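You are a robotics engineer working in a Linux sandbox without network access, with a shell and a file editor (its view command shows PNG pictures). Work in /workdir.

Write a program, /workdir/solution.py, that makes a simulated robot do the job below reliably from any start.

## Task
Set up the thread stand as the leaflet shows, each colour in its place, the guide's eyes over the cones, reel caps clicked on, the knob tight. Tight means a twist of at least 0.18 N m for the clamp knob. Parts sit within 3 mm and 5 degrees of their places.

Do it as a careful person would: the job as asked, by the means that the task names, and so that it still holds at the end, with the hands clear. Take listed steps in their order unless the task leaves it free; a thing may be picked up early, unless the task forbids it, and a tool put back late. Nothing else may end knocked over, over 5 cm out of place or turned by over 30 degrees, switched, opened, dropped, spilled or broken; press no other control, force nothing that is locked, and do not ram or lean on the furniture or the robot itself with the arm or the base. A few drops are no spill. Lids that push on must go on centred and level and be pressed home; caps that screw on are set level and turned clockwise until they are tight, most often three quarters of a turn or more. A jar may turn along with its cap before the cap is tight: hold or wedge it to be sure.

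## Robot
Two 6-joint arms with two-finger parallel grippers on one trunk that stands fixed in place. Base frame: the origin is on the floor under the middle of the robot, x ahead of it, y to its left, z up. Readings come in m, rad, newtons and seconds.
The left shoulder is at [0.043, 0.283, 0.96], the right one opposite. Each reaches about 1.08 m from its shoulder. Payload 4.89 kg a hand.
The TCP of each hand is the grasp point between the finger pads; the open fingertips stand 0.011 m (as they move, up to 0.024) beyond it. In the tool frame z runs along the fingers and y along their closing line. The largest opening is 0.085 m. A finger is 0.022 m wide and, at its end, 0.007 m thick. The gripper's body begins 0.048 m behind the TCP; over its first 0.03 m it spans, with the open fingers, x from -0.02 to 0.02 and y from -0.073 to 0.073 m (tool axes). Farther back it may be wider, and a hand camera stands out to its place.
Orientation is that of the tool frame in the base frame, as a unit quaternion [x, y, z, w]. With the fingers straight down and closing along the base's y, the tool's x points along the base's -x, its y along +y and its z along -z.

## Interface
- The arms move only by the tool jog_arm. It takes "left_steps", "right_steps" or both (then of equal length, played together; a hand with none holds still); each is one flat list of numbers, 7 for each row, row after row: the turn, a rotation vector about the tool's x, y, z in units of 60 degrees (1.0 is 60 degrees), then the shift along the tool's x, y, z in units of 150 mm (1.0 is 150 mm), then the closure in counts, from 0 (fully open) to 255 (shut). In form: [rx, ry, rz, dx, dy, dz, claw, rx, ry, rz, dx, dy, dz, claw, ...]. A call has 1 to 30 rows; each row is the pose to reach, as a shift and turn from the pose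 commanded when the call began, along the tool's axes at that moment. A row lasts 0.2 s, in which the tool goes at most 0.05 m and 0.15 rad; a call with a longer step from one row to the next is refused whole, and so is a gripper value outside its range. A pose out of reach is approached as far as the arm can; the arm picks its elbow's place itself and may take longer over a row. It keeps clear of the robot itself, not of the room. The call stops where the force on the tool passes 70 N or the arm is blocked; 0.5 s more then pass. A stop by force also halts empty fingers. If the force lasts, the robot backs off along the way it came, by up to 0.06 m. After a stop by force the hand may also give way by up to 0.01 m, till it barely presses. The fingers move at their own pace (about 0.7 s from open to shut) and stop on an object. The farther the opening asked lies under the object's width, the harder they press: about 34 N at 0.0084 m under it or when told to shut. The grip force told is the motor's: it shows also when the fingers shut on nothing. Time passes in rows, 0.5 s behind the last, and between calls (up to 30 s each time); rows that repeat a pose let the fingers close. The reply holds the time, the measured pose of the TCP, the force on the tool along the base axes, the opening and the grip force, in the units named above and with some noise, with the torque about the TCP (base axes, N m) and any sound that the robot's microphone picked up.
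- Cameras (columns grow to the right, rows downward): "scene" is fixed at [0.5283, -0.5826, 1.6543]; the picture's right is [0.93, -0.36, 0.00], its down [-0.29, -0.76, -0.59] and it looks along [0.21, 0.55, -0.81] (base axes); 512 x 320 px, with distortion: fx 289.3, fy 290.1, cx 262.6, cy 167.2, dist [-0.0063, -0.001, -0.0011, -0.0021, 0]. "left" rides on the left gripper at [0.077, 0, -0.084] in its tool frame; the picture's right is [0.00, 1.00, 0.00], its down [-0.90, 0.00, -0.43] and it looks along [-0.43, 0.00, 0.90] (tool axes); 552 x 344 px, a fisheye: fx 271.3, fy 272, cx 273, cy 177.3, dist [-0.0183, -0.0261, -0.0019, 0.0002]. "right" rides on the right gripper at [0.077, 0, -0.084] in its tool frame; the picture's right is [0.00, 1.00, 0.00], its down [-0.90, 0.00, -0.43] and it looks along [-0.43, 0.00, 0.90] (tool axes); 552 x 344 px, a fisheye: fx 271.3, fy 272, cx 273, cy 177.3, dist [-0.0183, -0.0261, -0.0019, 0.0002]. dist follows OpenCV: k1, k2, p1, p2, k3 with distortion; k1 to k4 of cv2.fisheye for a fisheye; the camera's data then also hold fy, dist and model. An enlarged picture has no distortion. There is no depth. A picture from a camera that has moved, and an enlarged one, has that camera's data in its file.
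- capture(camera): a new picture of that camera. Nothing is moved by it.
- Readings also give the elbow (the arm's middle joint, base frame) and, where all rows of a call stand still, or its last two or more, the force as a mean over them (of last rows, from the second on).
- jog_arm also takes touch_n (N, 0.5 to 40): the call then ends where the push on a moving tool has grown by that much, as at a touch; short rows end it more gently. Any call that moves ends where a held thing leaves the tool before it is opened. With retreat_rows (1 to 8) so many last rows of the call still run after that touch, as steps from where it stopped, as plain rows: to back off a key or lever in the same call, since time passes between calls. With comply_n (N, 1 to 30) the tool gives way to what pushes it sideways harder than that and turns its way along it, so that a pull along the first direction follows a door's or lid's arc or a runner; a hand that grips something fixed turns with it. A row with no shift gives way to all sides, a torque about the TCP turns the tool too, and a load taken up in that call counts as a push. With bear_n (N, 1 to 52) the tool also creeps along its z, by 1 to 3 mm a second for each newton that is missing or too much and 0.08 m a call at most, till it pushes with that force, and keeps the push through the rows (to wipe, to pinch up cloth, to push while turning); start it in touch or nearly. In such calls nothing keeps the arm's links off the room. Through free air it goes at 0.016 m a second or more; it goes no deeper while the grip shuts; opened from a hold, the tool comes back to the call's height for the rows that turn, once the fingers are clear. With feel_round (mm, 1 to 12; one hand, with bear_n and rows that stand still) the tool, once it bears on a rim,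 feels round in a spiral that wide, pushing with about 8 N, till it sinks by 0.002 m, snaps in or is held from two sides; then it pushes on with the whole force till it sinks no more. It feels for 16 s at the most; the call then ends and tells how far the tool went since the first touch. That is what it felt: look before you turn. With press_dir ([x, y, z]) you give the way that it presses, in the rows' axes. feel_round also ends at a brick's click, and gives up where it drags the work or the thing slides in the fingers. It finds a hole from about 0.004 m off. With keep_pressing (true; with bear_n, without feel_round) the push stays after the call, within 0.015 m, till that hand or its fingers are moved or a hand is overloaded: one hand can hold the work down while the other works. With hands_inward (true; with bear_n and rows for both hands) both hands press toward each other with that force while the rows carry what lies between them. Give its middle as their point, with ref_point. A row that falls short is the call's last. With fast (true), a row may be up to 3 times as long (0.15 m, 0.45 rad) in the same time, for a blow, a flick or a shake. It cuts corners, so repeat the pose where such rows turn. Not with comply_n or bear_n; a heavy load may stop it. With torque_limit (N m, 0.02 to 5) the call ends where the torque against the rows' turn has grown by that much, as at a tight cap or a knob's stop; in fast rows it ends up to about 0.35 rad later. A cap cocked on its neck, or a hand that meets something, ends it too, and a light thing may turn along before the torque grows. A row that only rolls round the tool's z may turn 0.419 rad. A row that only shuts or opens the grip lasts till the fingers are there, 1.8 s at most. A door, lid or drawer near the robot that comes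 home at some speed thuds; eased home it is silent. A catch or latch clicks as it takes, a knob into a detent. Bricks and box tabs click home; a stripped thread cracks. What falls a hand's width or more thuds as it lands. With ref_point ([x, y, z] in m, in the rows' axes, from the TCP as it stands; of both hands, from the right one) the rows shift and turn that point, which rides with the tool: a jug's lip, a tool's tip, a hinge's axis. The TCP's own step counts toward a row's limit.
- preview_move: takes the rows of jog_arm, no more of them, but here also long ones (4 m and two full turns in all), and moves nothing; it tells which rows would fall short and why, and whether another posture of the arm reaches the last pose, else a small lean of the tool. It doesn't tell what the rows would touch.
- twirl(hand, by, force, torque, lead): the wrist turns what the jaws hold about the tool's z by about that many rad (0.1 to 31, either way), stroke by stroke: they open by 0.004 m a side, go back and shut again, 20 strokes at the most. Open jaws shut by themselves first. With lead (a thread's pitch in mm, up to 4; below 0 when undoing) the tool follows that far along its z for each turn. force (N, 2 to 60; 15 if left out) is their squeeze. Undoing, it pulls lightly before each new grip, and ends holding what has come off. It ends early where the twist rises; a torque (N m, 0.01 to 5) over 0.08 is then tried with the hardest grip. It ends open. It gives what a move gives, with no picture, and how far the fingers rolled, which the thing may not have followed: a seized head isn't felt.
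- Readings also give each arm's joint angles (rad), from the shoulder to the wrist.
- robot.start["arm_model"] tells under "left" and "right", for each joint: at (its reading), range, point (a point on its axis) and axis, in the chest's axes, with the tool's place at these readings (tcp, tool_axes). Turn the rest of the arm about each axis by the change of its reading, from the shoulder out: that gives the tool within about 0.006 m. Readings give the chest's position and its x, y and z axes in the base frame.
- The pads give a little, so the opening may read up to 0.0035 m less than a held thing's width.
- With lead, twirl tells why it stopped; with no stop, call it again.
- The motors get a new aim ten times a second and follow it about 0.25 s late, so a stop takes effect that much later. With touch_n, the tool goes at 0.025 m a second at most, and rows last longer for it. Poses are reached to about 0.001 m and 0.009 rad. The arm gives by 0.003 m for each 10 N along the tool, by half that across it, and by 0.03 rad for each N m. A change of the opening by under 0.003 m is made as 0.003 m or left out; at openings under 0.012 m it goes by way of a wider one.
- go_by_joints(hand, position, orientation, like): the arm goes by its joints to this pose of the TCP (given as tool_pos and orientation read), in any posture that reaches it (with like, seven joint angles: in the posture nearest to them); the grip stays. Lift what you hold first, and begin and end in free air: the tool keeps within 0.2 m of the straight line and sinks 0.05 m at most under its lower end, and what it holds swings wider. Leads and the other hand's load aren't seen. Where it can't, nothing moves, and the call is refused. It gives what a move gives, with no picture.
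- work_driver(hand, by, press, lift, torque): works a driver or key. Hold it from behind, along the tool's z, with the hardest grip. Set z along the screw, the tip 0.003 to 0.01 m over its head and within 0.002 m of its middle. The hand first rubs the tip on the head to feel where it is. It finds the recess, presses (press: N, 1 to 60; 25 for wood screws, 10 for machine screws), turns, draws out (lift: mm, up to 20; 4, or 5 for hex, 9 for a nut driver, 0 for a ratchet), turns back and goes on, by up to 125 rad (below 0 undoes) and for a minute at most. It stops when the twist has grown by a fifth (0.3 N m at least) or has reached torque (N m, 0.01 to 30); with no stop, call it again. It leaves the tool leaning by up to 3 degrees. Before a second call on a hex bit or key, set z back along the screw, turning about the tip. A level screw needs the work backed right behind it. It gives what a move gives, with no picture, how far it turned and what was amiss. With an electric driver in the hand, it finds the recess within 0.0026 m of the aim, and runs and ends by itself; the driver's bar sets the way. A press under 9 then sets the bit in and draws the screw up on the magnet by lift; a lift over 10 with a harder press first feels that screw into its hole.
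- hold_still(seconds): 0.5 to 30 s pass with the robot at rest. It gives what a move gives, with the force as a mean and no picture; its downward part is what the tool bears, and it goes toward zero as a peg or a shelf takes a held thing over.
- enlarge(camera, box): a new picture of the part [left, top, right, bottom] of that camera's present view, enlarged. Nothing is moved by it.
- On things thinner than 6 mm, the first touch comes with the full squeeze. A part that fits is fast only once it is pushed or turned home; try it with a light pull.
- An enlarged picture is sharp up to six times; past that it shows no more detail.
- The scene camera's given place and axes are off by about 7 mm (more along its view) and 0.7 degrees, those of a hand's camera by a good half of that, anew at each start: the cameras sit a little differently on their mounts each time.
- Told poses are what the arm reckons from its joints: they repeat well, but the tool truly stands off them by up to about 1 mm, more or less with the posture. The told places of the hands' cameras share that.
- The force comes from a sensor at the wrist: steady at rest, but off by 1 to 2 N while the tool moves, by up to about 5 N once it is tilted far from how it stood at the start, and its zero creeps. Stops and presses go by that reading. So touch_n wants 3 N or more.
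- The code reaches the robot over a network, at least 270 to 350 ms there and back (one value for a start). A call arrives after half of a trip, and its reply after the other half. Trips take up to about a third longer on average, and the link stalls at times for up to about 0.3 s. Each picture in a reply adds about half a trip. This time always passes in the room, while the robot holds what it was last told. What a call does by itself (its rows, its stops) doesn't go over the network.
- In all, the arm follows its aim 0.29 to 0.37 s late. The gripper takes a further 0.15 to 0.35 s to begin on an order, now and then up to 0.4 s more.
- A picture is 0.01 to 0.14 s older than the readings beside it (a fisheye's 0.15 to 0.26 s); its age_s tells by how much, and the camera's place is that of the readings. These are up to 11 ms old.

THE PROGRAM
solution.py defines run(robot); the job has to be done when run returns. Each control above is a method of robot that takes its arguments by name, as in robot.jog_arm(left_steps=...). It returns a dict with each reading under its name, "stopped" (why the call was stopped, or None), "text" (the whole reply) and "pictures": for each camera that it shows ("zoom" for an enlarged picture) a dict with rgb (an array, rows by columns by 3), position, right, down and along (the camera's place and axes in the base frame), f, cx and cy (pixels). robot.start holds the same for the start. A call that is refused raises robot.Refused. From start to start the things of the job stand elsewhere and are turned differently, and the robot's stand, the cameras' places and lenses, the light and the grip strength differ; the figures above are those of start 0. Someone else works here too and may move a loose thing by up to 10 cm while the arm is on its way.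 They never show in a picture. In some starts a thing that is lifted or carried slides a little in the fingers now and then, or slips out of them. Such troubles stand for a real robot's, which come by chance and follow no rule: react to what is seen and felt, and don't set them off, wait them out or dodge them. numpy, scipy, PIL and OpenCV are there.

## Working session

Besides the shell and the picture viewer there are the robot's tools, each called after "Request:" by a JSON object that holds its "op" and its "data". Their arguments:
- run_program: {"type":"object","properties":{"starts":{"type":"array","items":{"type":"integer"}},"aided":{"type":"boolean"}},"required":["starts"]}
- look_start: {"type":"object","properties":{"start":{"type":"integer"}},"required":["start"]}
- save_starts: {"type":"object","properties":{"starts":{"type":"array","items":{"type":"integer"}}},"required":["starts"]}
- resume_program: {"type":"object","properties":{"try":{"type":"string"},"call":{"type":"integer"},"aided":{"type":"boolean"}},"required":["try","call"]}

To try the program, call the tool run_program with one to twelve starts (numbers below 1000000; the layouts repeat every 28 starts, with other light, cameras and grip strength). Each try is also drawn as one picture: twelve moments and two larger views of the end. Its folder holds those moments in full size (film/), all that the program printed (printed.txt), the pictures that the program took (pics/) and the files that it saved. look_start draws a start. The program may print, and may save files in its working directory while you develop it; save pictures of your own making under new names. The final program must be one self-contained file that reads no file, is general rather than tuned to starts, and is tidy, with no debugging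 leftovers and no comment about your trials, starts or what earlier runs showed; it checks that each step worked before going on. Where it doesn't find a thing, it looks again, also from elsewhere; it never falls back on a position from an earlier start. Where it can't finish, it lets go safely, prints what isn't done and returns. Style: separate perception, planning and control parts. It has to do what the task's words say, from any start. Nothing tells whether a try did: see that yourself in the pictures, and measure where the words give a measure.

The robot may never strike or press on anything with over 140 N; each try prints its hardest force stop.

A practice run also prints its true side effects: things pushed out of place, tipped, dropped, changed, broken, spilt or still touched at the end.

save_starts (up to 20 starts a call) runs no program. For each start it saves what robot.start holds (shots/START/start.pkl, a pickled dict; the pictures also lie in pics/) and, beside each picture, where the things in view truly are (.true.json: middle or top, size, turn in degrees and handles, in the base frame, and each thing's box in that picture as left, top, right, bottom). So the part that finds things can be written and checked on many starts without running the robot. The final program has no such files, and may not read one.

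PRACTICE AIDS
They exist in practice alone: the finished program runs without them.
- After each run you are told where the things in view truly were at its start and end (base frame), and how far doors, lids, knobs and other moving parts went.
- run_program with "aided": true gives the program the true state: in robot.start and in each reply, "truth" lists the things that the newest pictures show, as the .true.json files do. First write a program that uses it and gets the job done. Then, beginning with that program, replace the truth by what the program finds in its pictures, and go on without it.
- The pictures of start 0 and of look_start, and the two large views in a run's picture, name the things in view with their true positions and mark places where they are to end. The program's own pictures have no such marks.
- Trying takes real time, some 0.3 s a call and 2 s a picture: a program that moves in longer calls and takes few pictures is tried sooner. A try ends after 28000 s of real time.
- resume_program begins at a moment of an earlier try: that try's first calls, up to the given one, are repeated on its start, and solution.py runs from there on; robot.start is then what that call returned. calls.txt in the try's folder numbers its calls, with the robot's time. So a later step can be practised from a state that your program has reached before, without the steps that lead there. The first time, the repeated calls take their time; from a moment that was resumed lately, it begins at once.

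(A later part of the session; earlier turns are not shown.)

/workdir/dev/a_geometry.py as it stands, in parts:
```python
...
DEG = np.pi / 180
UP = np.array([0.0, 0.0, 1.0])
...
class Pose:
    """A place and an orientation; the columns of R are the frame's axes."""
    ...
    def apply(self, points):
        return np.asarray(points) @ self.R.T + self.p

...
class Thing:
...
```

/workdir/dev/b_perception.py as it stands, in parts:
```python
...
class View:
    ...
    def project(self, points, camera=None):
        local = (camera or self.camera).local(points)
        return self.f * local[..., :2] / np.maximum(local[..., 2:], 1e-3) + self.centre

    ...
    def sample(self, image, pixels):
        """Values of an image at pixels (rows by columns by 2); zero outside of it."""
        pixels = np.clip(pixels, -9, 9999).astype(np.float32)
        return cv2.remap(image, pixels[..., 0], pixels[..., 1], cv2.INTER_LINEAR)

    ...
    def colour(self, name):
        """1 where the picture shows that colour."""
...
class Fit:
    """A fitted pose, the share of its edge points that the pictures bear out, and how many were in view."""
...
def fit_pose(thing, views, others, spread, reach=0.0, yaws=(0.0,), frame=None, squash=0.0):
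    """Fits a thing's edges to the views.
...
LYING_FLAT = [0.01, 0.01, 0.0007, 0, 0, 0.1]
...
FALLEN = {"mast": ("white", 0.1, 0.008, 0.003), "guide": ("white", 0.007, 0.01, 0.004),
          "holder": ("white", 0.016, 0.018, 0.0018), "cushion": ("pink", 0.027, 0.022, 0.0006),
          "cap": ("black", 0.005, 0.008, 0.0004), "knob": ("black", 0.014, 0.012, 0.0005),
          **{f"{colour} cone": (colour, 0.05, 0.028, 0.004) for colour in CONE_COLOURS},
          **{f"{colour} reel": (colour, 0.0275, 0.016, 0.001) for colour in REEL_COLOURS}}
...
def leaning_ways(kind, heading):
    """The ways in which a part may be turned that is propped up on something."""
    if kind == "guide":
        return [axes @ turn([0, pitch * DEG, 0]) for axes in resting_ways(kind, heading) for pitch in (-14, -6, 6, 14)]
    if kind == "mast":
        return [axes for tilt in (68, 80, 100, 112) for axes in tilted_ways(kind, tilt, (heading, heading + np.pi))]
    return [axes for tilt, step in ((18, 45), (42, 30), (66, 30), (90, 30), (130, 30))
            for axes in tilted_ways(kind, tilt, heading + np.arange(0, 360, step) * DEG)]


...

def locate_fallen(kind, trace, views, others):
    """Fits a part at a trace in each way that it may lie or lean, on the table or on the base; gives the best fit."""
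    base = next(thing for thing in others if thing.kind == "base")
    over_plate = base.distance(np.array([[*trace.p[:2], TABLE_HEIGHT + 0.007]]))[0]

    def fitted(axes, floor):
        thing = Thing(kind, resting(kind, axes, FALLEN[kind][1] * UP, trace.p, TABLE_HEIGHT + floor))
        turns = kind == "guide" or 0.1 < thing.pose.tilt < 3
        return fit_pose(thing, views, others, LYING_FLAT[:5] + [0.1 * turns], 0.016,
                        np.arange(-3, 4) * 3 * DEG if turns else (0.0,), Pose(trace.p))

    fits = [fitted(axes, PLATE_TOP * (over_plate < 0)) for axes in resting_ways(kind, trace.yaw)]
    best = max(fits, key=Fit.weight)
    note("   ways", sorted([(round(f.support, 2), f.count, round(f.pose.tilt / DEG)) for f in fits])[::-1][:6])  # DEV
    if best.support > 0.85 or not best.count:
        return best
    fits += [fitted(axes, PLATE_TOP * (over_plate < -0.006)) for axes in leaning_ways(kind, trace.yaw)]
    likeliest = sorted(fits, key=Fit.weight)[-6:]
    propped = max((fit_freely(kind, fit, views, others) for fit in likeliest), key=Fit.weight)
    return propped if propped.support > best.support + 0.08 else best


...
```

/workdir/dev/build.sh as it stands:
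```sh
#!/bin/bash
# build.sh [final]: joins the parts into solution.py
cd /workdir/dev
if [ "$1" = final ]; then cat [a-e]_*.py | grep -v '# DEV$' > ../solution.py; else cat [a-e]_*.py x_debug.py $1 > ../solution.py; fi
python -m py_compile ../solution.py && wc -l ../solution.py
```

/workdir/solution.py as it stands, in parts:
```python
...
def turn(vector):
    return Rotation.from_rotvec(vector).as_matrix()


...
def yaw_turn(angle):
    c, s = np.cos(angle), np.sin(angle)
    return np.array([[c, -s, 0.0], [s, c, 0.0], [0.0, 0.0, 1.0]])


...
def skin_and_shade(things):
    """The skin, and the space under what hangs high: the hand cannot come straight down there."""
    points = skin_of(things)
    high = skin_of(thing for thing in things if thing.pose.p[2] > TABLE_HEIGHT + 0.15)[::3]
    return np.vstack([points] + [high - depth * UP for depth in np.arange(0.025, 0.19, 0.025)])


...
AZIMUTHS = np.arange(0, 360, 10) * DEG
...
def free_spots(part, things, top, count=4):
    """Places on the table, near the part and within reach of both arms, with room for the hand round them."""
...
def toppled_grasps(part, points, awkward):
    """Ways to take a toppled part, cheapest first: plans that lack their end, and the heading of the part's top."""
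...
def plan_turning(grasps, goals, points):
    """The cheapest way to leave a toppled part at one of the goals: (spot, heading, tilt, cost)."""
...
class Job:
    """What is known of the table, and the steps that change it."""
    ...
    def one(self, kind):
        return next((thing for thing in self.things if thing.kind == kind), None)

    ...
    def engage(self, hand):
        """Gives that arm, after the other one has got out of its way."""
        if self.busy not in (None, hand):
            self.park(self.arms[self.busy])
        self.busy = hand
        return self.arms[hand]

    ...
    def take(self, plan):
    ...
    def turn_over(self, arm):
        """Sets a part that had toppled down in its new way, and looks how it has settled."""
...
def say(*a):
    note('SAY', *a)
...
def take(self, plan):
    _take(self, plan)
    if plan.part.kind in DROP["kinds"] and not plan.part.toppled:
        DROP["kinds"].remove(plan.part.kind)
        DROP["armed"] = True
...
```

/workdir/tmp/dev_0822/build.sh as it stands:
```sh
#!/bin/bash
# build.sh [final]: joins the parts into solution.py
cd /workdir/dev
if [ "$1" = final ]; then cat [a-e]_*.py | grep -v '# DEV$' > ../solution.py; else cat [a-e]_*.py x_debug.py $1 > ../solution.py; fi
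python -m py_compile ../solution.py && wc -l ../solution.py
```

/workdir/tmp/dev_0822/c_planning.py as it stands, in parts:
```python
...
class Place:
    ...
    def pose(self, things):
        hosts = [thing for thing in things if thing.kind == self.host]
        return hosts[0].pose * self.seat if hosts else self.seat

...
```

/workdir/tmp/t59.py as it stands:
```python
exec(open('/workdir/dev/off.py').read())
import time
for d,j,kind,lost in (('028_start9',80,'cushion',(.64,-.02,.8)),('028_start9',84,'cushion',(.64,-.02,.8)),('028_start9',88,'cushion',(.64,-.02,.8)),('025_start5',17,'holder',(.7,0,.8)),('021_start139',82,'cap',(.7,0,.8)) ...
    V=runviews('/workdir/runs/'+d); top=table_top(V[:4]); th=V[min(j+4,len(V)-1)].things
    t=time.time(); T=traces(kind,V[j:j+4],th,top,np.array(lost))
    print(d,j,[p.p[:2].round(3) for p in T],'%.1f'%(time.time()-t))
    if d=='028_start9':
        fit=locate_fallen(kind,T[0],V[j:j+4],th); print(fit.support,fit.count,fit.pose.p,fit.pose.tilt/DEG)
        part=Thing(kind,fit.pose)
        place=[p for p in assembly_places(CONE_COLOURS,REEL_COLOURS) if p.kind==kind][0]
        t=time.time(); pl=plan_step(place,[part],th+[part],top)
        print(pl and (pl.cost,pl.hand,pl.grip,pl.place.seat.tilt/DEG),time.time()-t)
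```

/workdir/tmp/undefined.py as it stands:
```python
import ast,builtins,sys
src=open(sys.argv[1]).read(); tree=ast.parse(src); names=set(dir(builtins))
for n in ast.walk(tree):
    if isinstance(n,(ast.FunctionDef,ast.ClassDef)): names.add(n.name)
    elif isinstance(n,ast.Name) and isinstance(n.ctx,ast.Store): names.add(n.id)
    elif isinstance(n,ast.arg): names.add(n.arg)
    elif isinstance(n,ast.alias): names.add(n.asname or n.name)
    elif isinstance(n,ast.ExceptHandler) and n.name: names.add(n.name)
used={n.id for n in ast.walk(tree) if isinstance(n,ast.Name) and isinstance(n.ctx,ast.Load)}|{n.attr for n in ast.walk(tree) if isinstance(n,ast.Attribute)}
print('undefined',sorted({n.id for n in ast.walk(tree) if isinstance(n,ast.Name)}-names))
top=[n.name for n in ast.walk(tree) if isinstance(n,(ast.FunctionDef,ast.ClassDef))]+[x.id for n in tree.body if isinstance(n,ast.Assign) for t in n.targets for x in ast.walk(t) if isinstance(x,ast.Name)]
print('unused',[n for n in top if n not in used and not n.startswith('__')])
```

View /workdir/tmp/g.png

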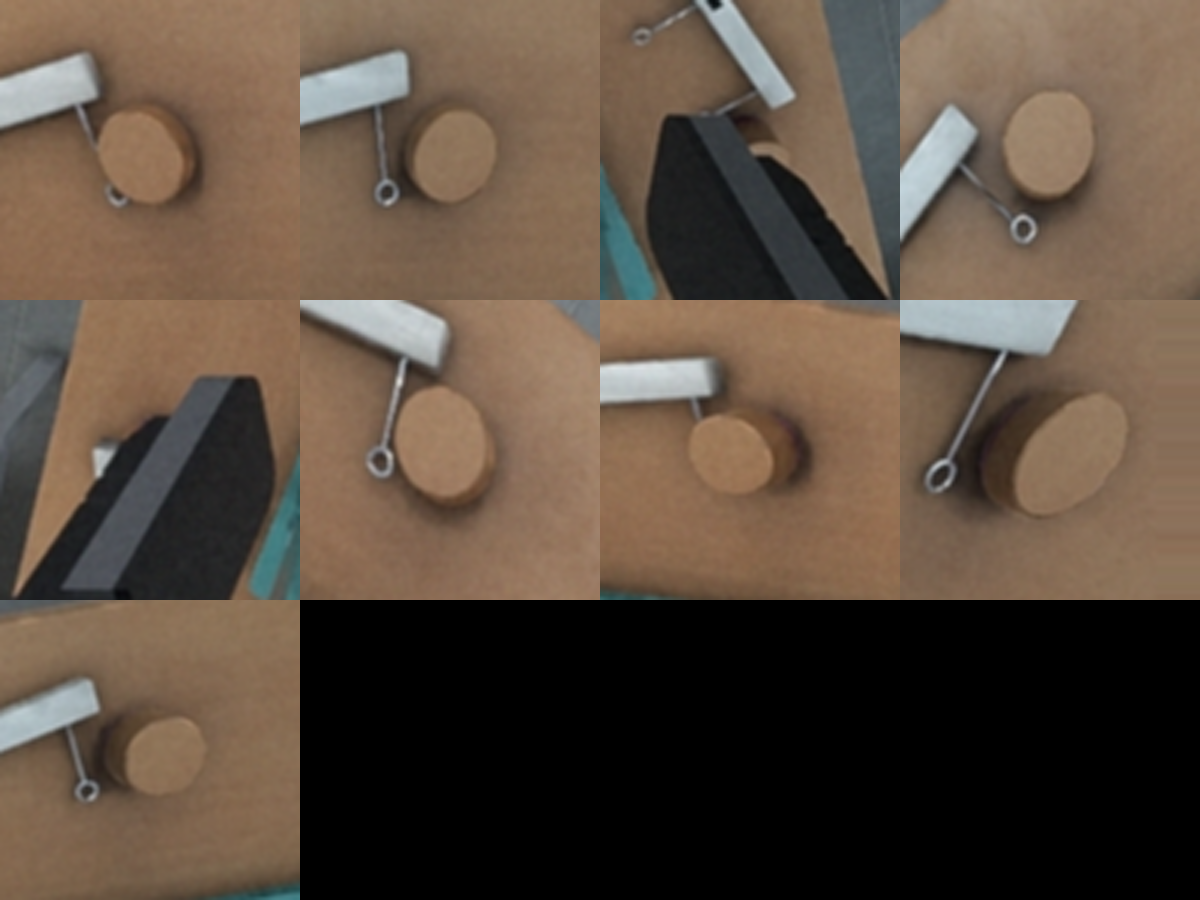

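```bash
cd /workdir; python - <<'E'
p='dev/b_perception.py'; s=open(p).read()
s=s.replace('''((18, 45), (42, 30), (66, 30), (90, 30), (130, 30))''','''((18, 45), (42, 30), (66, 30), (90, 30), (130, 30), (162, 45))''')
s=s.replace('''def locate_fallen(kind, trace, views, others):''','''def lacks_colour(thing, views):
    """A cushion on its face has the outline of an upright one; only the colour of its dome tells them apart."""
    dome = thing.pose.apply([[FALLEN[thing.kind][1] * UP]])
    return (thing.kind == "cushion" and thing.pose.tilt < 60 * DEG
            and all(view.sample(view.colour("pink"), view.project(dome)) < 0.5 for view in views))


def locate_fallen(kind, trace, views, others):''')
s=s.replace('''        return fit_pose(thing, views, others, LYING_FLAT[:5] + [0.1 * turns], 0.016,
                        np.arange(-3, 4) * 3 * DEG if turns else (0.0,), Pose(trace.p))
''','''        fit = fit_pose(thing, views, others, LYING_FLAT[:5] + [0.1 * turns], 0.016,
                       np.arange(-3, 4) * 3 * DEG if turns else (0.0,), Pose(trace.p))
        return Fit(fit.pose) if lacks_colour(Thing(kind, fit.pose), views) else fit
''')
open(p,'w').write(s)
E
python tmp/t59.py; cat dev/x_exp8.py dev/x_exp10.py dev/x_debug.py
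```

```text
028_start9 80 [array([ 0.645, -0.019])] 0.5
0.8411491 176 [ 0.6394 -0.0246  0.7726] 158.20859434222632
(np.float64(6.006151209374609), 'right', Grip(width=0.04, floor=0, crossing=0.012, azimuths=None, offset=0.0, cost=0.0, spare=0.016), np.float64(89.99999999999999)) 8.647002696990967
028_start9 84 [array([ 0.645, -0.018])] 0.5
0.8385042 144 [ 0.6461 -0.0296  0.7843] 149.17163137303166
(np.float64(5.839358454281054), 'right', Grip(width=0.04, floor=0, crossing=0.012, azimuths=None, offset=0.0, cost=0.0, spare=0.016), np.float64(89.99999999999999)) 8.157955408096313
028_start9 88 [array([ 0.643, -0.019]), array([ 1.252, -0.28 ])] 0.4
0.812585 266 [ 0.6397 -0.0212  0.7731] 163.9441854011978
(np.float64(6.60041344984345), 'left', Grip(width=0.04, floor=0, crossing=0.012, azimuths=None, offset=0.0, cost=0.0, spare=0.016), np.float64(89.99999999999999)) 31.65668225288391
025_start5 17 [array([0.766, 0.173]), array([ 1.246, -0.328])] 0.4
021_start139 82 [array([ 0.854, -0.157]), array([ 1.042, -0.004]), array([ 1.038, -0.026])] 0.4
025_start25 7 [] 0.4


_follow, _take, _survey = Arm.follow, Job.take, Job.survey
DROP = {"kinds": None, "rows": None, "rng": None}
TRUTHS = []
def survey(self):
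    places = _survey(self)
    seed = int(1e4 * abs(self.one("base").pose.p[0])) + SEED
    rng = DROP["rng"] = np.random.default_rng(seed)
    DROP["kinds"] = list(rng.choice(KINDS, COUNT, replace=False))
    say("will drop", [str(k) for k in DROP["kinds"]])
    return places
def take(self, plan):
    _take(self, plan)
    if plan.part.kind in DROP["kinds"] and not plan.part.toppled:
        DROP["kinds"].remove(plan.part.kind)
        DROP["rows"] = DROP["rng"].uniform(0.2, 0.7)
def follow(self, poses, free=True, **options):
    if self.held and DROP["rows"] is not None and len(poses) > 5:
        share, DROP["rows"] = DROP["rows"], None
        _follow(self, poses[:max(1, int(share * len(poses)))], free)
        say("DROP", self.held.kind, "share %.2f" % share, self.load.pose.p)
        self.set_opening(self.opening + 0.012); _follow(self, [self.aim] * 3, False)
        self.set_opening(0); _follow(self, [self.aim], False)
        r = self.robot.capture(camera="scene"); T = r.get("truth") or []
        if isinstance(T, dict): T = T.get("things", T)
        TRUTHS.append((self.held.kind, len(VIEWS), T)); pickle.dump(TRUTHS, open("truths.pkl", "wb"))
        for t in T:
            if t.get("tilt", 0) > 8: say("   lies:", t["name"], t["centre"], t["tilt"])
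        return "the held thing left the tool"
    return _follow(self, poses, free, **options)
Arm.follow, Job.take, Job.survey = follow, take, survey
KINDS = ["mast", "holder", "green reel", "purple reel", "cap", "cushion", "guide", "knob"]
COUNT, SEED = 4, 2
Job.tighten = Job.straighten = lambda self, place: None


_follow, _take, _survey = Arm.follow, Job.take, Job.survey
DROP = {"kinds": None, "armed": False, "rng": None}
TRUTHS = []
def survey(self):
    places = _survey(self)
    seed = int(1e4 * abs(self.one("base").pose.p[0])) + SEED
    rng = DROP["rng"] = np.random.default_rng(seed)
    DROP["kinds"] = list(rng.choice(KINDS, COUNT, replace=False))
    say("will drop", [str(k) for k in DROP["kinds"]])
    return places[:LAST]
def take(self, plan):
    _take(self, plan)
    if plan.part.kind in DROP["kinds"] and not plan.part.toppled:
        DROP["kinds"].remove(plan.part.kind)
        DROP["armed"] = True
def follow(self, poses, free=True, **options):
    if self.held and DROP["armed"] and len(poses) > 5:
        DROP["armed"] = False
        pts = skin_of(JOB[0].things)[:, :2]
        radius = BOUNDS[self.held.kind].half[1]
        cand, last = [], self.aim
        for i, pose in enumerate(poses):
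            for q in glide(last, pose, 0.005):
                p = (q * self.held.pose).p
                if np.linalg.norm(pts - p[:2], axis=1).min() < radius and np.linalg.norm((q.p - poses[-1].p)[:2]) > 0.02:
                    cand.append((i, q))
            last = pose
        if not cand:
            cand = [(len(poses) // 2, poses[len(poses) // 2])]
        i, q = cand[int(len(cand) * DROP["rng"].uniform(0, 1) ** 2)]
        _follow(self, poses[:i] + [q], free)
        say("DROP", self.held.kind, self.load.pose.p, "in base", JOB[0].one("base").pose.local(self.load.pose.p))
        self.set_opening(self.opening + 0.012); _follow(self, [self.aim] * 3, False)
        self.set_opening(0); _follow(self, [self.aim], False)
        r = self.robot.capture(camera="scene"); T = r.get("truth") or []
        if isinstance(T, dict): T = T.get("things", T)
        TRUTHS.append((self.held.kind, len(VIEWS), T)); pickle.dump(TRUTHS, open("truths.pkl", "wb"))
        for t in T:
            if t.get("tilt", 0) > 8: say("   lies:", t["name"], t["centre"], t["tilt"])
        return "the held thing left the tool"
    return _follow(self, poses, free, **options)
Arm.follow, Job.take, Job.survey = follow, take, survey
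KINDS = ["holder", "holder", "red cone", "yellow cone", "blue cone"]
COUNT, SEED, LAST = 3, 1, 7
Job.tighten = Job.straighten = lambda self, place: None

_survey9, _take9 = Job.survey, Job.take
FAKE = {"at": [], "n": 0, "rng": None}
def jolt(rng, about):
    a = rng.uniform(0, 2 * np.pi)
    return [*(rng.uniform(0.03, 0.1) * np.array([np.cos(a), np.sin(a)])), 0, 0, 0, rng.uniform(-20, 20) * DEG], Pose(about)
def survey10(self):
    global LAST
    places = _survey(self)
    if abs(self.one("base").pose.p[0] - 0.861) < 0.004:
        rng = DROP["rng"] = np.random.default_rng(int(1e4 * abs(self.one("base").pose.p[0])) + SEED)
        DROP["kinds"] = list(rng.choice(KINDS, COUNT, replace=False))
        return places[:7]
    DROP["kinds"] = []
    rng = FAKE["rng"] = np.random.default_rng(int(1e4 * abs(self.one("base").pose.p[0])))
    FAKE["at"] = [rng.integers(0, 4), rng.integers(4, 9), rng.integers(9, 14)]
    j = jolt(rng, self.one("block").pose.p)
    for k in ("block", "mast"):
        self.one(k).pose = self.one(k).pose.nudged(*j)
    say("FAKE block", mm(j[0][:2]), FAKE["at"])
    return places
def take10(self, plan):
    _take9(self, plan)
    if len(self.filled) in FAKE["at"]:
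        FAKE["at"].remove(len(self.filled))
        j = jolt(FAKE["rng"], self.one("base").pose.p)
        self.move_base(self.one("base").pose.nudged(*j))
        say("FAKE base", mm(j[0][:2]), round(j[0][5] / DEG), "holding", plan.part.kind)
Job.survey, Job.take = survey10, take10


import pickle, time
np.set_printoptions(precision=4, suppress=True, linewidth=250)
LOG = open("log.txt", "w")
VIEWS = []
def note(*a):
    print(*a, file=LOG, flush=True)
def say(*a):
    note('SAY', *a)
def keep_view(arm, view):
    VIEWS.append(dict(hand=arm.hand, tool=(view.tool.p, view.tool.R), opening=view.opening, mount=arm.mount.copy(), told=view.told.p,
                      held=arm.held and (arm.held.kind, arm.held.pose.p, arm.held.pose.R),
                      things=[(t.kind, t.pose.p, t.pose.R) for t in JOB[0].things]))
    note("  view", len(VIEWS) - 1, "t", arm.reply.get("t"))
    pickle.dump(VIEWS, open("views.pkl", "wb"))
JOB = []
def mm(v): return np.round(1000 * np.asarray(v), 1)
def show(fit, ref):
    d = ref.inverse() * fit.pose
    return "sup %.2f n %d shift %s turn %s" % (fit.support, fit.count, mm(fit.pose.p - ref.p), np.round(turn_vector(fit.pose.R @ ref.R.T) / DEG, 1))
```

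```bash
cd /workdir; cat > dev/x_exp11.py <<'E'


_survey = Job.survey
def survey(self):
    places = _survey(self)
    for tilt in (90, 170):
        part = self.one("cushion")
        others = [t for t in self.things if t is not part]
        points = skin_and_shade(others)
        spots = [s.seat.p for s in free_spots(Thing("cushion", Pose(part.pose.p, turn([0, 1.5, 0]))), others, self.top)]
        grasps = toppled_grasps(part, points, True)
        if part.pose.tilt < 0.2:
            grasps = []
            for yaw in AZIMUTHS[::6]:
                part.pose = Pose(part.pose.p, yaw_turn(yaw) @ turn([0, 0.001, 0]))
                grasps += toppled_grasps(Thing("cushion", part.pose), points, False)
        plan = plan_turning(grasps, [(s, y, tilt * DEG, 0.0) for s in spots for y in AZIMUTHS[::3]], points)
        say("flip to", tilt, plan and plan.cost)
        if not plan: break
        part.pose = plan.part.pose; plan.part = part
        try:
            self.take(plan); self.turn_over(self.engage(plan.hand))
        except Setback as s:
            say("flip setback", s); break
    if self.one("cushion"): self.things.remove(self.one("cushion"))
    say("NOW LOST")
    return [p for p in places if p.kind == "cushion"]
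Job.survey = survey
Job.tighten = Job.straighten = lambda self, place: None
E
dev/build.sh x_exp11.py; python tmp/undefined.py solution.py
```

```text
2368 ../solution.py
undefined []
unused ['run']
```

Request:
{"op": "run_program", "data": {"starts": [9,3,14,20], "aided": true}}

```text
start 9: the program ran to its end; ended at 351 s after 115 calls; force stops 0; side effects: none; picture: runs/029_start9/film.png
truly, at the start (base frame, m): thread stand base middle [0.817, -0.023, 0.782], turned 92.0 degrees; cone holder middle [0.895, 0.236, 0.765], turned 127.0 degrees; cone holder middle [0.653, 0.165, 0.765], turned -71.0 degrees; cone holder middle [0.661, 0.31, 0.765], turned -137.0 degrees; red overlock cone middle [0.761, 0.369, 0.796], turned -118.0 degrees; yellow overlock cone middle [0.776, 0.484, 0.796], turned -51.0 degrees; blue overlock cone middle [1.049, 0.358, 0.796], turned -167.0 degrees; green cotton reel middle [0.662, -0.451, 0.767], turned -108.0 degrees; purple cotton reel middle [0.973, -0.005, 0.767], turned 168.0 degrees; pin cushion middle [0.916, -0.316, 0.758], turned 23.0 degrees; guide mast middle [0.794, -0.237, 0.849], turned -64.0 degrees; thread guide middle [0.655, -0.143, 0.747], turned 104.0 degrees; reel cap middle [0.661, -0.292, 0.748], turned -121.0 degrees; reel cap middle [0.827, -0.334, 0.748], turned 80.0 degrees; clamp knob middle [0.979, -0.42, 0.752], turned -163.0 degrees; mast block middle [0.794, -0.237, 0.756], turned -64.0 degrees
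truly, at the end (base frame, m): thread stand base middle [0.817, -0.023, 0.782], turned 92.0 degrees; cone holder middle [0.895, 0.236, 0.765], turned 127.0 degrees; cone holder middle [0.653, 0.165, 0.765], turned -71.0 degrees; cone holder middle [0.661, 0.31, 0.765], turned -137.0 degrees; red overlock cone middle [0.761, 0.369, 0.796], turned -118.0 degrees; yellow overlock cone middle [0.776, 0.484, 0.796], turned -51.0 degrees; blue overlock cone middle [1.049, 0.358, 0.796], turned -167.0 degrees; green cotton reel middle [0.662, -0.451, 0.767], turned -108.0 degrees; purple cotton reel middle [0.973, -0.005, 0.767], turned 168.0 degrees; pin cushion middle [0.864, 0.063, 0.772], turned -10.0 degrees; guide mast middle [0.794, -0.237, 0.849], turned -64.0 degrees; thread guide middle [0.655, -0.143, 0.747], turned 104.0 degrees; reel cap middle [0.661, -0.292, 0.748], turned -121.0 degrees; reel cap middle [0.827, -0.334, 0.748], turned 80.0 degrees; clamp knob middle [0.979, -0.42, 0.752], turned -163.0 degrees
solution.py:1359: RuntimeWarning: divide by zero encountered in scalar divide
  deepest = tip - (point[2] - depth - floor) / axes[2, 2]
cushion: there is no way to bring the cushion to its place
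The thread stand is set up.

start 3: the program ran to its end; ended at 385 s after 128 calls; force stops 0; side effects: none; picture: runs/029_start3/film.png
truly, at the start (base frame, m): thread stand base middle [0.86, -0.023, 0.782], turned -97.0 degrees; cone holder middle [0.894, 0.191, 0.765], turned 116.0 degrees; cone holder middle [0.822, 0.517, 0.765], turned 62.0 degrees; cone holder middle [0.967, 0.333, 0.765], turned 78.0 degrees; red overlock cone middle [0.685, 0.311, 0.796], turned 118.0 degrees; yellow overlock cone middle [0.941, 0.47, 0.796], turned 138.0 degrees; blue overlock cone middle [0.712, 0.438, 0.796], turned 13.0 degrees; green cotton reel middle [0.646, -0.077, 0.767], turned -131.0 degrees; purple cotton reel middle [0.609, -0.321, 0.767], turned -154.0 degrees; pin cushion middle [0.824, -0.463, 0.758], turned 91.0 degrees; guide mast middle [0.834, -0.267, 0.849], turned -116.0 degrees; thread guide middle [0.663, 0.068, 0.747], turned -55.0 degrees; reel cap middle [0.736, -0.29, 0.748], turned -50.0 degrees; reel cap middle [0.728, -0.21, 0.748], turned -100.0 degrees; clamp knob middle [0.639, -0.232, 0.752], turned -105.0 degrees; mast block middle [0.834, -0.267, 0.756], turned -116.0 degrees
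truly, at the end (base frame, m): thread stand base middle [0.86, -0.023, 0.782], turned -97.0 degrees; cone holder middle [0.894, 0.191, 0.765], turned 116.0 degrees; cone holder middle [0.822, 0.517, 0.765], turned 62.0 degrees; cone holder middle [0.967, 0.333, 0.765], turned 78.0 degrees; red overlock cone middle [0.685, 0.311, 0.796], turned 118.0 degrees; yellow overlock cone middle [0.941, 0.47, 0.796], turned 138.0 degrees; blue overlock cone middle [0.712, 0.438, 0.796], turned 13.0 degrees; green cotton reel middle [0.572, -0.155, 0.755], turned -66.0 degrees; purple cotton reel middle [0.609, -0.321, 0.767], turned -154.0 degrees; pin cushion middle [0.8, -0.102, 0.772], turned -7.0 degrees; guide mast middle [0.834, -0.267, 0.849], turned -116.0 degrees; thread guide middle [0.663, 0.068, 0.747], turned -55.0 degrees; reel cap middle [0.736, -0.29, 0.748], turned -50.0 degrees; reel cap middle [0.728, -0.21, 0.748], turned -100.0 degrees; clamp knob middle [0.639, -0.232, 0.752], turned -105.0 degrees
solution.py:1359: RuntimeWarning: divide by zero encountered in scalar divide
  deepest = tip - (point[2] - depth - floor) / axes[2, 2]
solution.py:1088: RuntimeWarning: invalid value encountered in divide
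  share = np.clip((high - start) @ (end - start) / ((end - start) ** 2).sum(), 0, 1)
cushion: there is no way to bring the cushion to its place
The thread stand is set up.

start 14: the program ran to its end; ended at 325 s after 109 calls; force stops 0; side effects: none; picture: runs/029_start14/film.png
truly, at the start (base frame, m): thread stand base middle [0.805, 0.159, 0.782], turned -94.0 degrees; cone holder middle [1.034, 0.464, 0.765], turned 118.0 degrees; cone holder middle [0.635, 0.378, 0.765], turned 29.0 degrees; cone holder middle [0.933, 0.363, 0.765], turned 107.0 degrees; red overlock cone middle [0.708, 0.583, 0.796], turned -7.0 degrees; yellow overlock cone middle [0.841, 0.44, 0.796], turned 69.0 degrees; blue overlock cone middle [0.616, 0.288, 0.796], turned 2.0 degrees; green cotton reel middle [0.754, -0.32, 0.767], turned 92.0 degrees; purple cotton reel middle [0.873, -0.036, 0.767], turned 63.0 degrees; pin cushion middle [0.625, -0.124, 0.758], turned 23.0 degrees; guide mast middle [0.76, -0.172, 0.849], turned -61.0 degrees; thread guide middle [0.648, 0.118, 0.747], turned -80.0 degrees; reel cap middle [0.617, -0.319, 0.748], turned -37.0 degrees; reel cap middle [0.769, -0.078, 0.748], turned 39.0 degrees; clamp knob middle [0.879, -0.105, 0.752], turned -39.0 degrees; mast block middle [0.76, -0.172, 0.756], turned -61.0 degrees
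truly, at the end (base frame, m): thread stand base middle [0.805, 0.159, 0.782], turned -94.0 degrees; cone holder middle [1.034, 0.464, 0.765], turned 118.0 degrees; cone holder middle [0.635, 0.378, 0.765], turned 29.0 degrees; cone holder middle [0.933, 0.363, 0.765], turned 107.0 degrees; red overlock cone middle [0.708, 0.583, 0.796], turned -7.0 degrees; yellow overlock cone middle [0.841, 0.44, 0.796], turned 69.0 degrees; blue overlock cone middle [0.616, 0.288, 0.796], turned 2.0 degrees; green cotton reel middle [0.754, -0.32, 0.767], turned 92.0 degrees; purple cotton reel middle [0.873, -0.036, 0.767], turned 63.0 degrees; pin cushion middle [0.748, 0.077, 0.772], turned -38.0 degrees; guide mast middle [0.76, -0.172, 0.849], turned -61.0 degrees; thread guide middle [0.648, 0.118, 0.747], turned -80.0 degrees; reel cap middle [0.617, -0.319, 0.748], turned -37.0 degrees; reel cap middle [0.769, -0.078, 0.748], turned 39.0 degrees; clamp knob middle [0.879, -0.105, 0.752], turned -39.0 degrees
solution.py:1359: RuntimeWarning: divide by zero encountered in scalar divide
  deepest = tip - (point[2] - depth - floor) / axes[2, 2]
solution.py:1088: RuntimeWarning: invalid value encountered in divide
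  share = np.clip((high - start) @ (end - start) / ((end - start) ** 2).sum(), 0, 1)
cushion: there is no way to bring the cushion to its place
The thread stand is set up.

start 20: the program ran to its end; ended at 319 s after 110 calls; force stops 0; side effects: none; picture: runs/029_start20/film.png
truly, at the start (base frame, m): thread stand base middle [0.804, -0.026, 0.782], turned -86.0 degrees; cone holder middle [0.625, 0.109, 0.765], turned -171.0 degrees; cone holder middle [1.032, 0.293, 0.765], turned -147.0 degrees; cone holder middle [0.816, 0.428, 0.765], turned 95.0 degrees; red overlock cone middle [0.72, 0.499, 0.796], turned -8.0 degrees; yellow overlock cone middle [0.912, 0.525, 0.796], turned -121.0 degrees; blue overlock cone middle [0.891, 0.209, 0.796], turned 114.0 degrees; green cotton reel middle [0.955, -0.388, 0.767], turned 153.0 degrees; purple cotton reel middle [0.958, 0.042, 0.767], turned 93.0 degrees; pin cushion middle [0.848, -0.316, 0.758], turned 92.0 degrees; guide mast middle [0.901, -0.235, 0.849], turned -82.0 degrees; thread guide middle [0.709, 0.314, 0.747], turned 0.0 degrees; reel cap middle [0.685, -0.35, 0.748], turned 136.0 degrees; reel cap middle [0.798, -0.393, 0.748], turned -101.0 degrees; clamp knob middle [0.663, -0.217, 0.752], turned 130.0 degrees; mast block middle [0.901, -0.235, 0.756], turned -82.0 degrees
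truly, at the end (base frame, m): thread stand base middle [0.804, -0.026, 0.782], turned -86.0 degrees; cone holder middle [0.625, 0.109, 0.765], turned -171.0 degrees; cone holder middle [1.032, 0.293, 0.765], turned -147.0 degrees; cone holder middle [0.816, 0.428, 0.765], turned 95.0 degrees; red overlock cone middle [0.72, 0.499, 0.796], turned -8.0 degrees; yellow overlock cone middle [0.912, 0.525, 0.796], turned -121.0 degrees; blue overlock cone middle [0.891, 0.209, 0.796], turned 114.0 degrees; green cotton reel middle [0.955, -0.388, 0.767], turned 153.0 degrees; purple cotton reel middle [0.958, 0.042, 0.767], turned 93.0 degrees; pin cushion middle [0.759, -0.115, 0.772], turned -102.0 degrees; guide mast middle [0.901, -0.235, 0.849], turned -82.0 degrees; thread guide middle [0.709, 0.314, 0.747], turned 0.0 degrees; reel cap middle [0.685, -0.35, 0.748], turned 136.0 degrees; reel cap middle [0.798, -0.393, 0.748], turned -101.0 degrees; clamp knob middle [0.663, -0.217, 0.752], turned 130.0 degrees
solution.py:1359: RuntimeWarning: divide by zero encountered in scalar divide
  deepest = tip - (point[2] - depth - floor) / axes[2, 2]
cushion: there is no way to bring the cushion to its place
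The thread stand is set up.
```

```bash
cd /workdir; for s in 9 3 14 20; do echo == $s; grep -E "SAY|SETBACK|^==" runs/029_start$s/log.txt | cut -c1-170; done
```

```text
== 9
SAY calibrated 0.90 [ 0.8182 -0.0224  0.7399] 91.5 [ 0.2 -4.5 -3.5 -2.6  5.2  3.3] [ 0.7 -3.4  2.2  3.4  5.8  1.3]
SAY flip to 90 3.812486083529447
SAY    examined cushion sup 0.92 178 [0.6926 0.0513 0.7584] tilt 90
SAY flip to 170 2.7804641374016907
SAY    examined cushion sup 0.93 130 [ 0.6936 -0.0823  0.7743] tilt 180
SAY NOW LOST
SETBACK there is no way to bring the cushion to its place
SAY    examined cushion sup 0.97 130 [ 0.6936 -0.0822  0.7743] tilt 180
SAY    looked round: base 0.91 missing []
== cushion left cost 6.4 Grip(width=0.04, floor=0, crossing=0.012, azimuths=None, offset=0.0, cost=0.0, spare=0.016) 0.0 None
SAY    examined cushion sup 0.86 178 [0.6557 0.0292 0.7587] tilt 90
== cushion left cost 2.7 Grip(width=0.04, floor=0, crossing=0.012, azimuths=None, offset=0.0, cost=0.0, spare=0.016) 0.0 None
SAY    examined cushion sup 0.91 149 [0.6683 0.0475 0.7399] tilt 0
== cushion left cost 0.0 Grip(width=0.04, floor=0.01, crossing=0.021, azimuths=None, offset=0.0, cost=0.0, spare=0.016) 0 base
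SAY cushion l0 tries 0 h 1.7>1.7 | sup 0.98 50 [0.1 0.1 0.3] tilt 0.2 yaw 0.0
== 3
SAY calibrated 0.93 [ 0.8597 -0.0234  0.7406] -97.0 [ 3.3 -3.7 -1.6 -3.2 -6.1 -2.9] [  1.5  -0.6  -3.7 -11.   -2.4   5.4]
SAY flip to 90 3.7817187884895542
SAY    examined cushion sup 0.94 185 [ 0.6442 -0.0357  0.7602] tilt 90
SAY flip to 170 None
SAY NOW LOST
SETBACK there is no way to bring the cushion to its place
SAY    examined cushion sup 0.96 187 [ 0.6443 -0.0358  0.76  ] tilt 90
SAY    looked round: base 0.91 missing []
== cushion right cost 2.9 Grip(width=0.04, floor=0, crossing=0.012, azimuths=None, offset=0.0, cost=0.0, spare=0.016) 0.0 None
SAY    examined cushion sup 0.60 185 [ 0.6258 -0.1876  0.7593] tilt 90
== cushion right cost 4.9 Grip(width=0.04, floor=0, crossing=0.012, azimuths=None, offset=0.0, cost=0.0, spare=0.016) 0.0 None
SAY    examined cushion sup 0.89 126 [0.7186 0.169  0.775 ] tilt 171
== cushion left cost 6.0 Grip(width=0.04, floor=0, crossing=0.012, azimuths=None, offset=0.0, cost=0.0, spare=0.016) 0.0 None
SAY    examined cushion sup 0.96 192 [0.7026 0.1696 0.7598] tilt 90
== cushion left cost 2.7 Grip(width=0.04, floor=0, crossing=0.012, azimuths=None, offset=0.0, cost=0.0, spare=0.016) 0.0 None
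SAY    examined cushion sup 0.90 149 [0.7215 0.1732 0.7409] tilt 0
== cushion right cost 0.0 Grip(width=0.04, floor=0.01, crossing=0.021, azimuths=None, offset=0.0, cost=0.0, spare=0.016) 0 base
SAY cushion r5 tries 0 h 1.1>1.1 | sup 0.90 50 [ 0.6 -0.   0.2] tilt 0.6 yaw -0.0
== 14
SAY calibrated 0.92 [0.8039 0.1597 0.7397] -93.9 [-1.5  0.9 -0.3  3.7 -1.2 -8.4] [ 1.3  1.2 -1.2 -3.3  0.3 -3.4]
SAY flip to 90 3.7764050591397744
SAY    examined cushion sup 0.89 176 [ 0.6992 -0.2611  0.7595] tilt 90
SAY flip to 170 5.4863520816729645
SAY    examined cushion sup 0.89 128 [ 0.6749 -0.2576  0.7746] tilt 171
SAY NOW LOST
SETBACK there is no way to bring the cushion to its place
SAY    examined cushion sup 0.94 128 [ 0.6751 -0.2577  0.7744] tilt 172
SAY    looked round: base 0.93 missing []
== cushion right cost 6.4 Grip(width=0.04, floor=0, crossing=0.012, azimuths=None, offset=0.0, cost=0.0, spare=0.016) 0.0 None
SAY    examined cushion sup 0.95 183 [ 0.6556 -0.085   0.7602] tilt 90
== cushion right cost 2.8 Grip(width=0.04, floor=0, crossing=0.012, azimuths=None, offset=0.0, cost=0.0, spare=0.016) 0.0 None
SAY    examined cushion sup 0.87 150 [ 0.6772 -0.0784  0.741 ] tilt 0
== cushion right cost 0.0 Grip(width=0.04, floor=0.01, crossing=0.021, azimuths=None, offset=0.0, cost=0.0, spare=0.016) 0 base
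SAY cushion r0 tries 0 h 1.7>1.7 | sup 0.92 52 [ 0.2  0.1 -0.2] tilt 0.5 yaw -0.0
== 20
SAY calibrated 0.92 [ 0.804  -0.0255  0.7395] -85.9 [-1.3 -2.4  4.6 -0.8  5.1  1.2] [ 1.3  2.7  5.   5.1 -0.4  3.2]
SAY flip to 90 3.7965020097942896
SAY    examined cushion sup 0.92 185 [ 0.6669 -0.1476  0.7586] tilt 90
SAY flip to 170 2.802164562214781
SAY    examined cushion sup 0.95 130 [ 0.661  -0.0373  0.7732] tilt 174
SAY NOW LOST
SETBACK there is no way to bring the cushion to its place
SAY    examined cushion sup 0.94 126 [ 0.6607 -0.0373  0.7738] tilt 173
SAY    looked round: base 0.92 missing []
== cushion right cost 6.2 Grip(width=0.04, floor=0, crossing=0.012, azimuths=None, offset=0.0, cost=0.0, spare=0.016) 0.0 None
SAY    examined cushion sup 0.97 185 [ 0.6433 -0.0576  0.7592] tilt 90
== cushion right cost 2.7 Grip(width=0.04, floor=0, crossing=0.012, azimuths=None, offset=0.0, cost=0.0, spare=0.016) 0.0 None
SAY    examined cushion sup 0.89 154 [ 0.6626 -0.0634  0.7405] tilt 0
== cushion right cost 0.0 Grip(width=0.04, floor=0.01, crossing=0.021, azimuths=None, offset=0.0, cost=0.0, spare=0.016) 0 base
SAY cushion r0 tries 0 h 1.5>1.5 | sup 0.89 54 [ 0.2 -0.1 -0.4] tilt 0.5 yaw 0.0
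```

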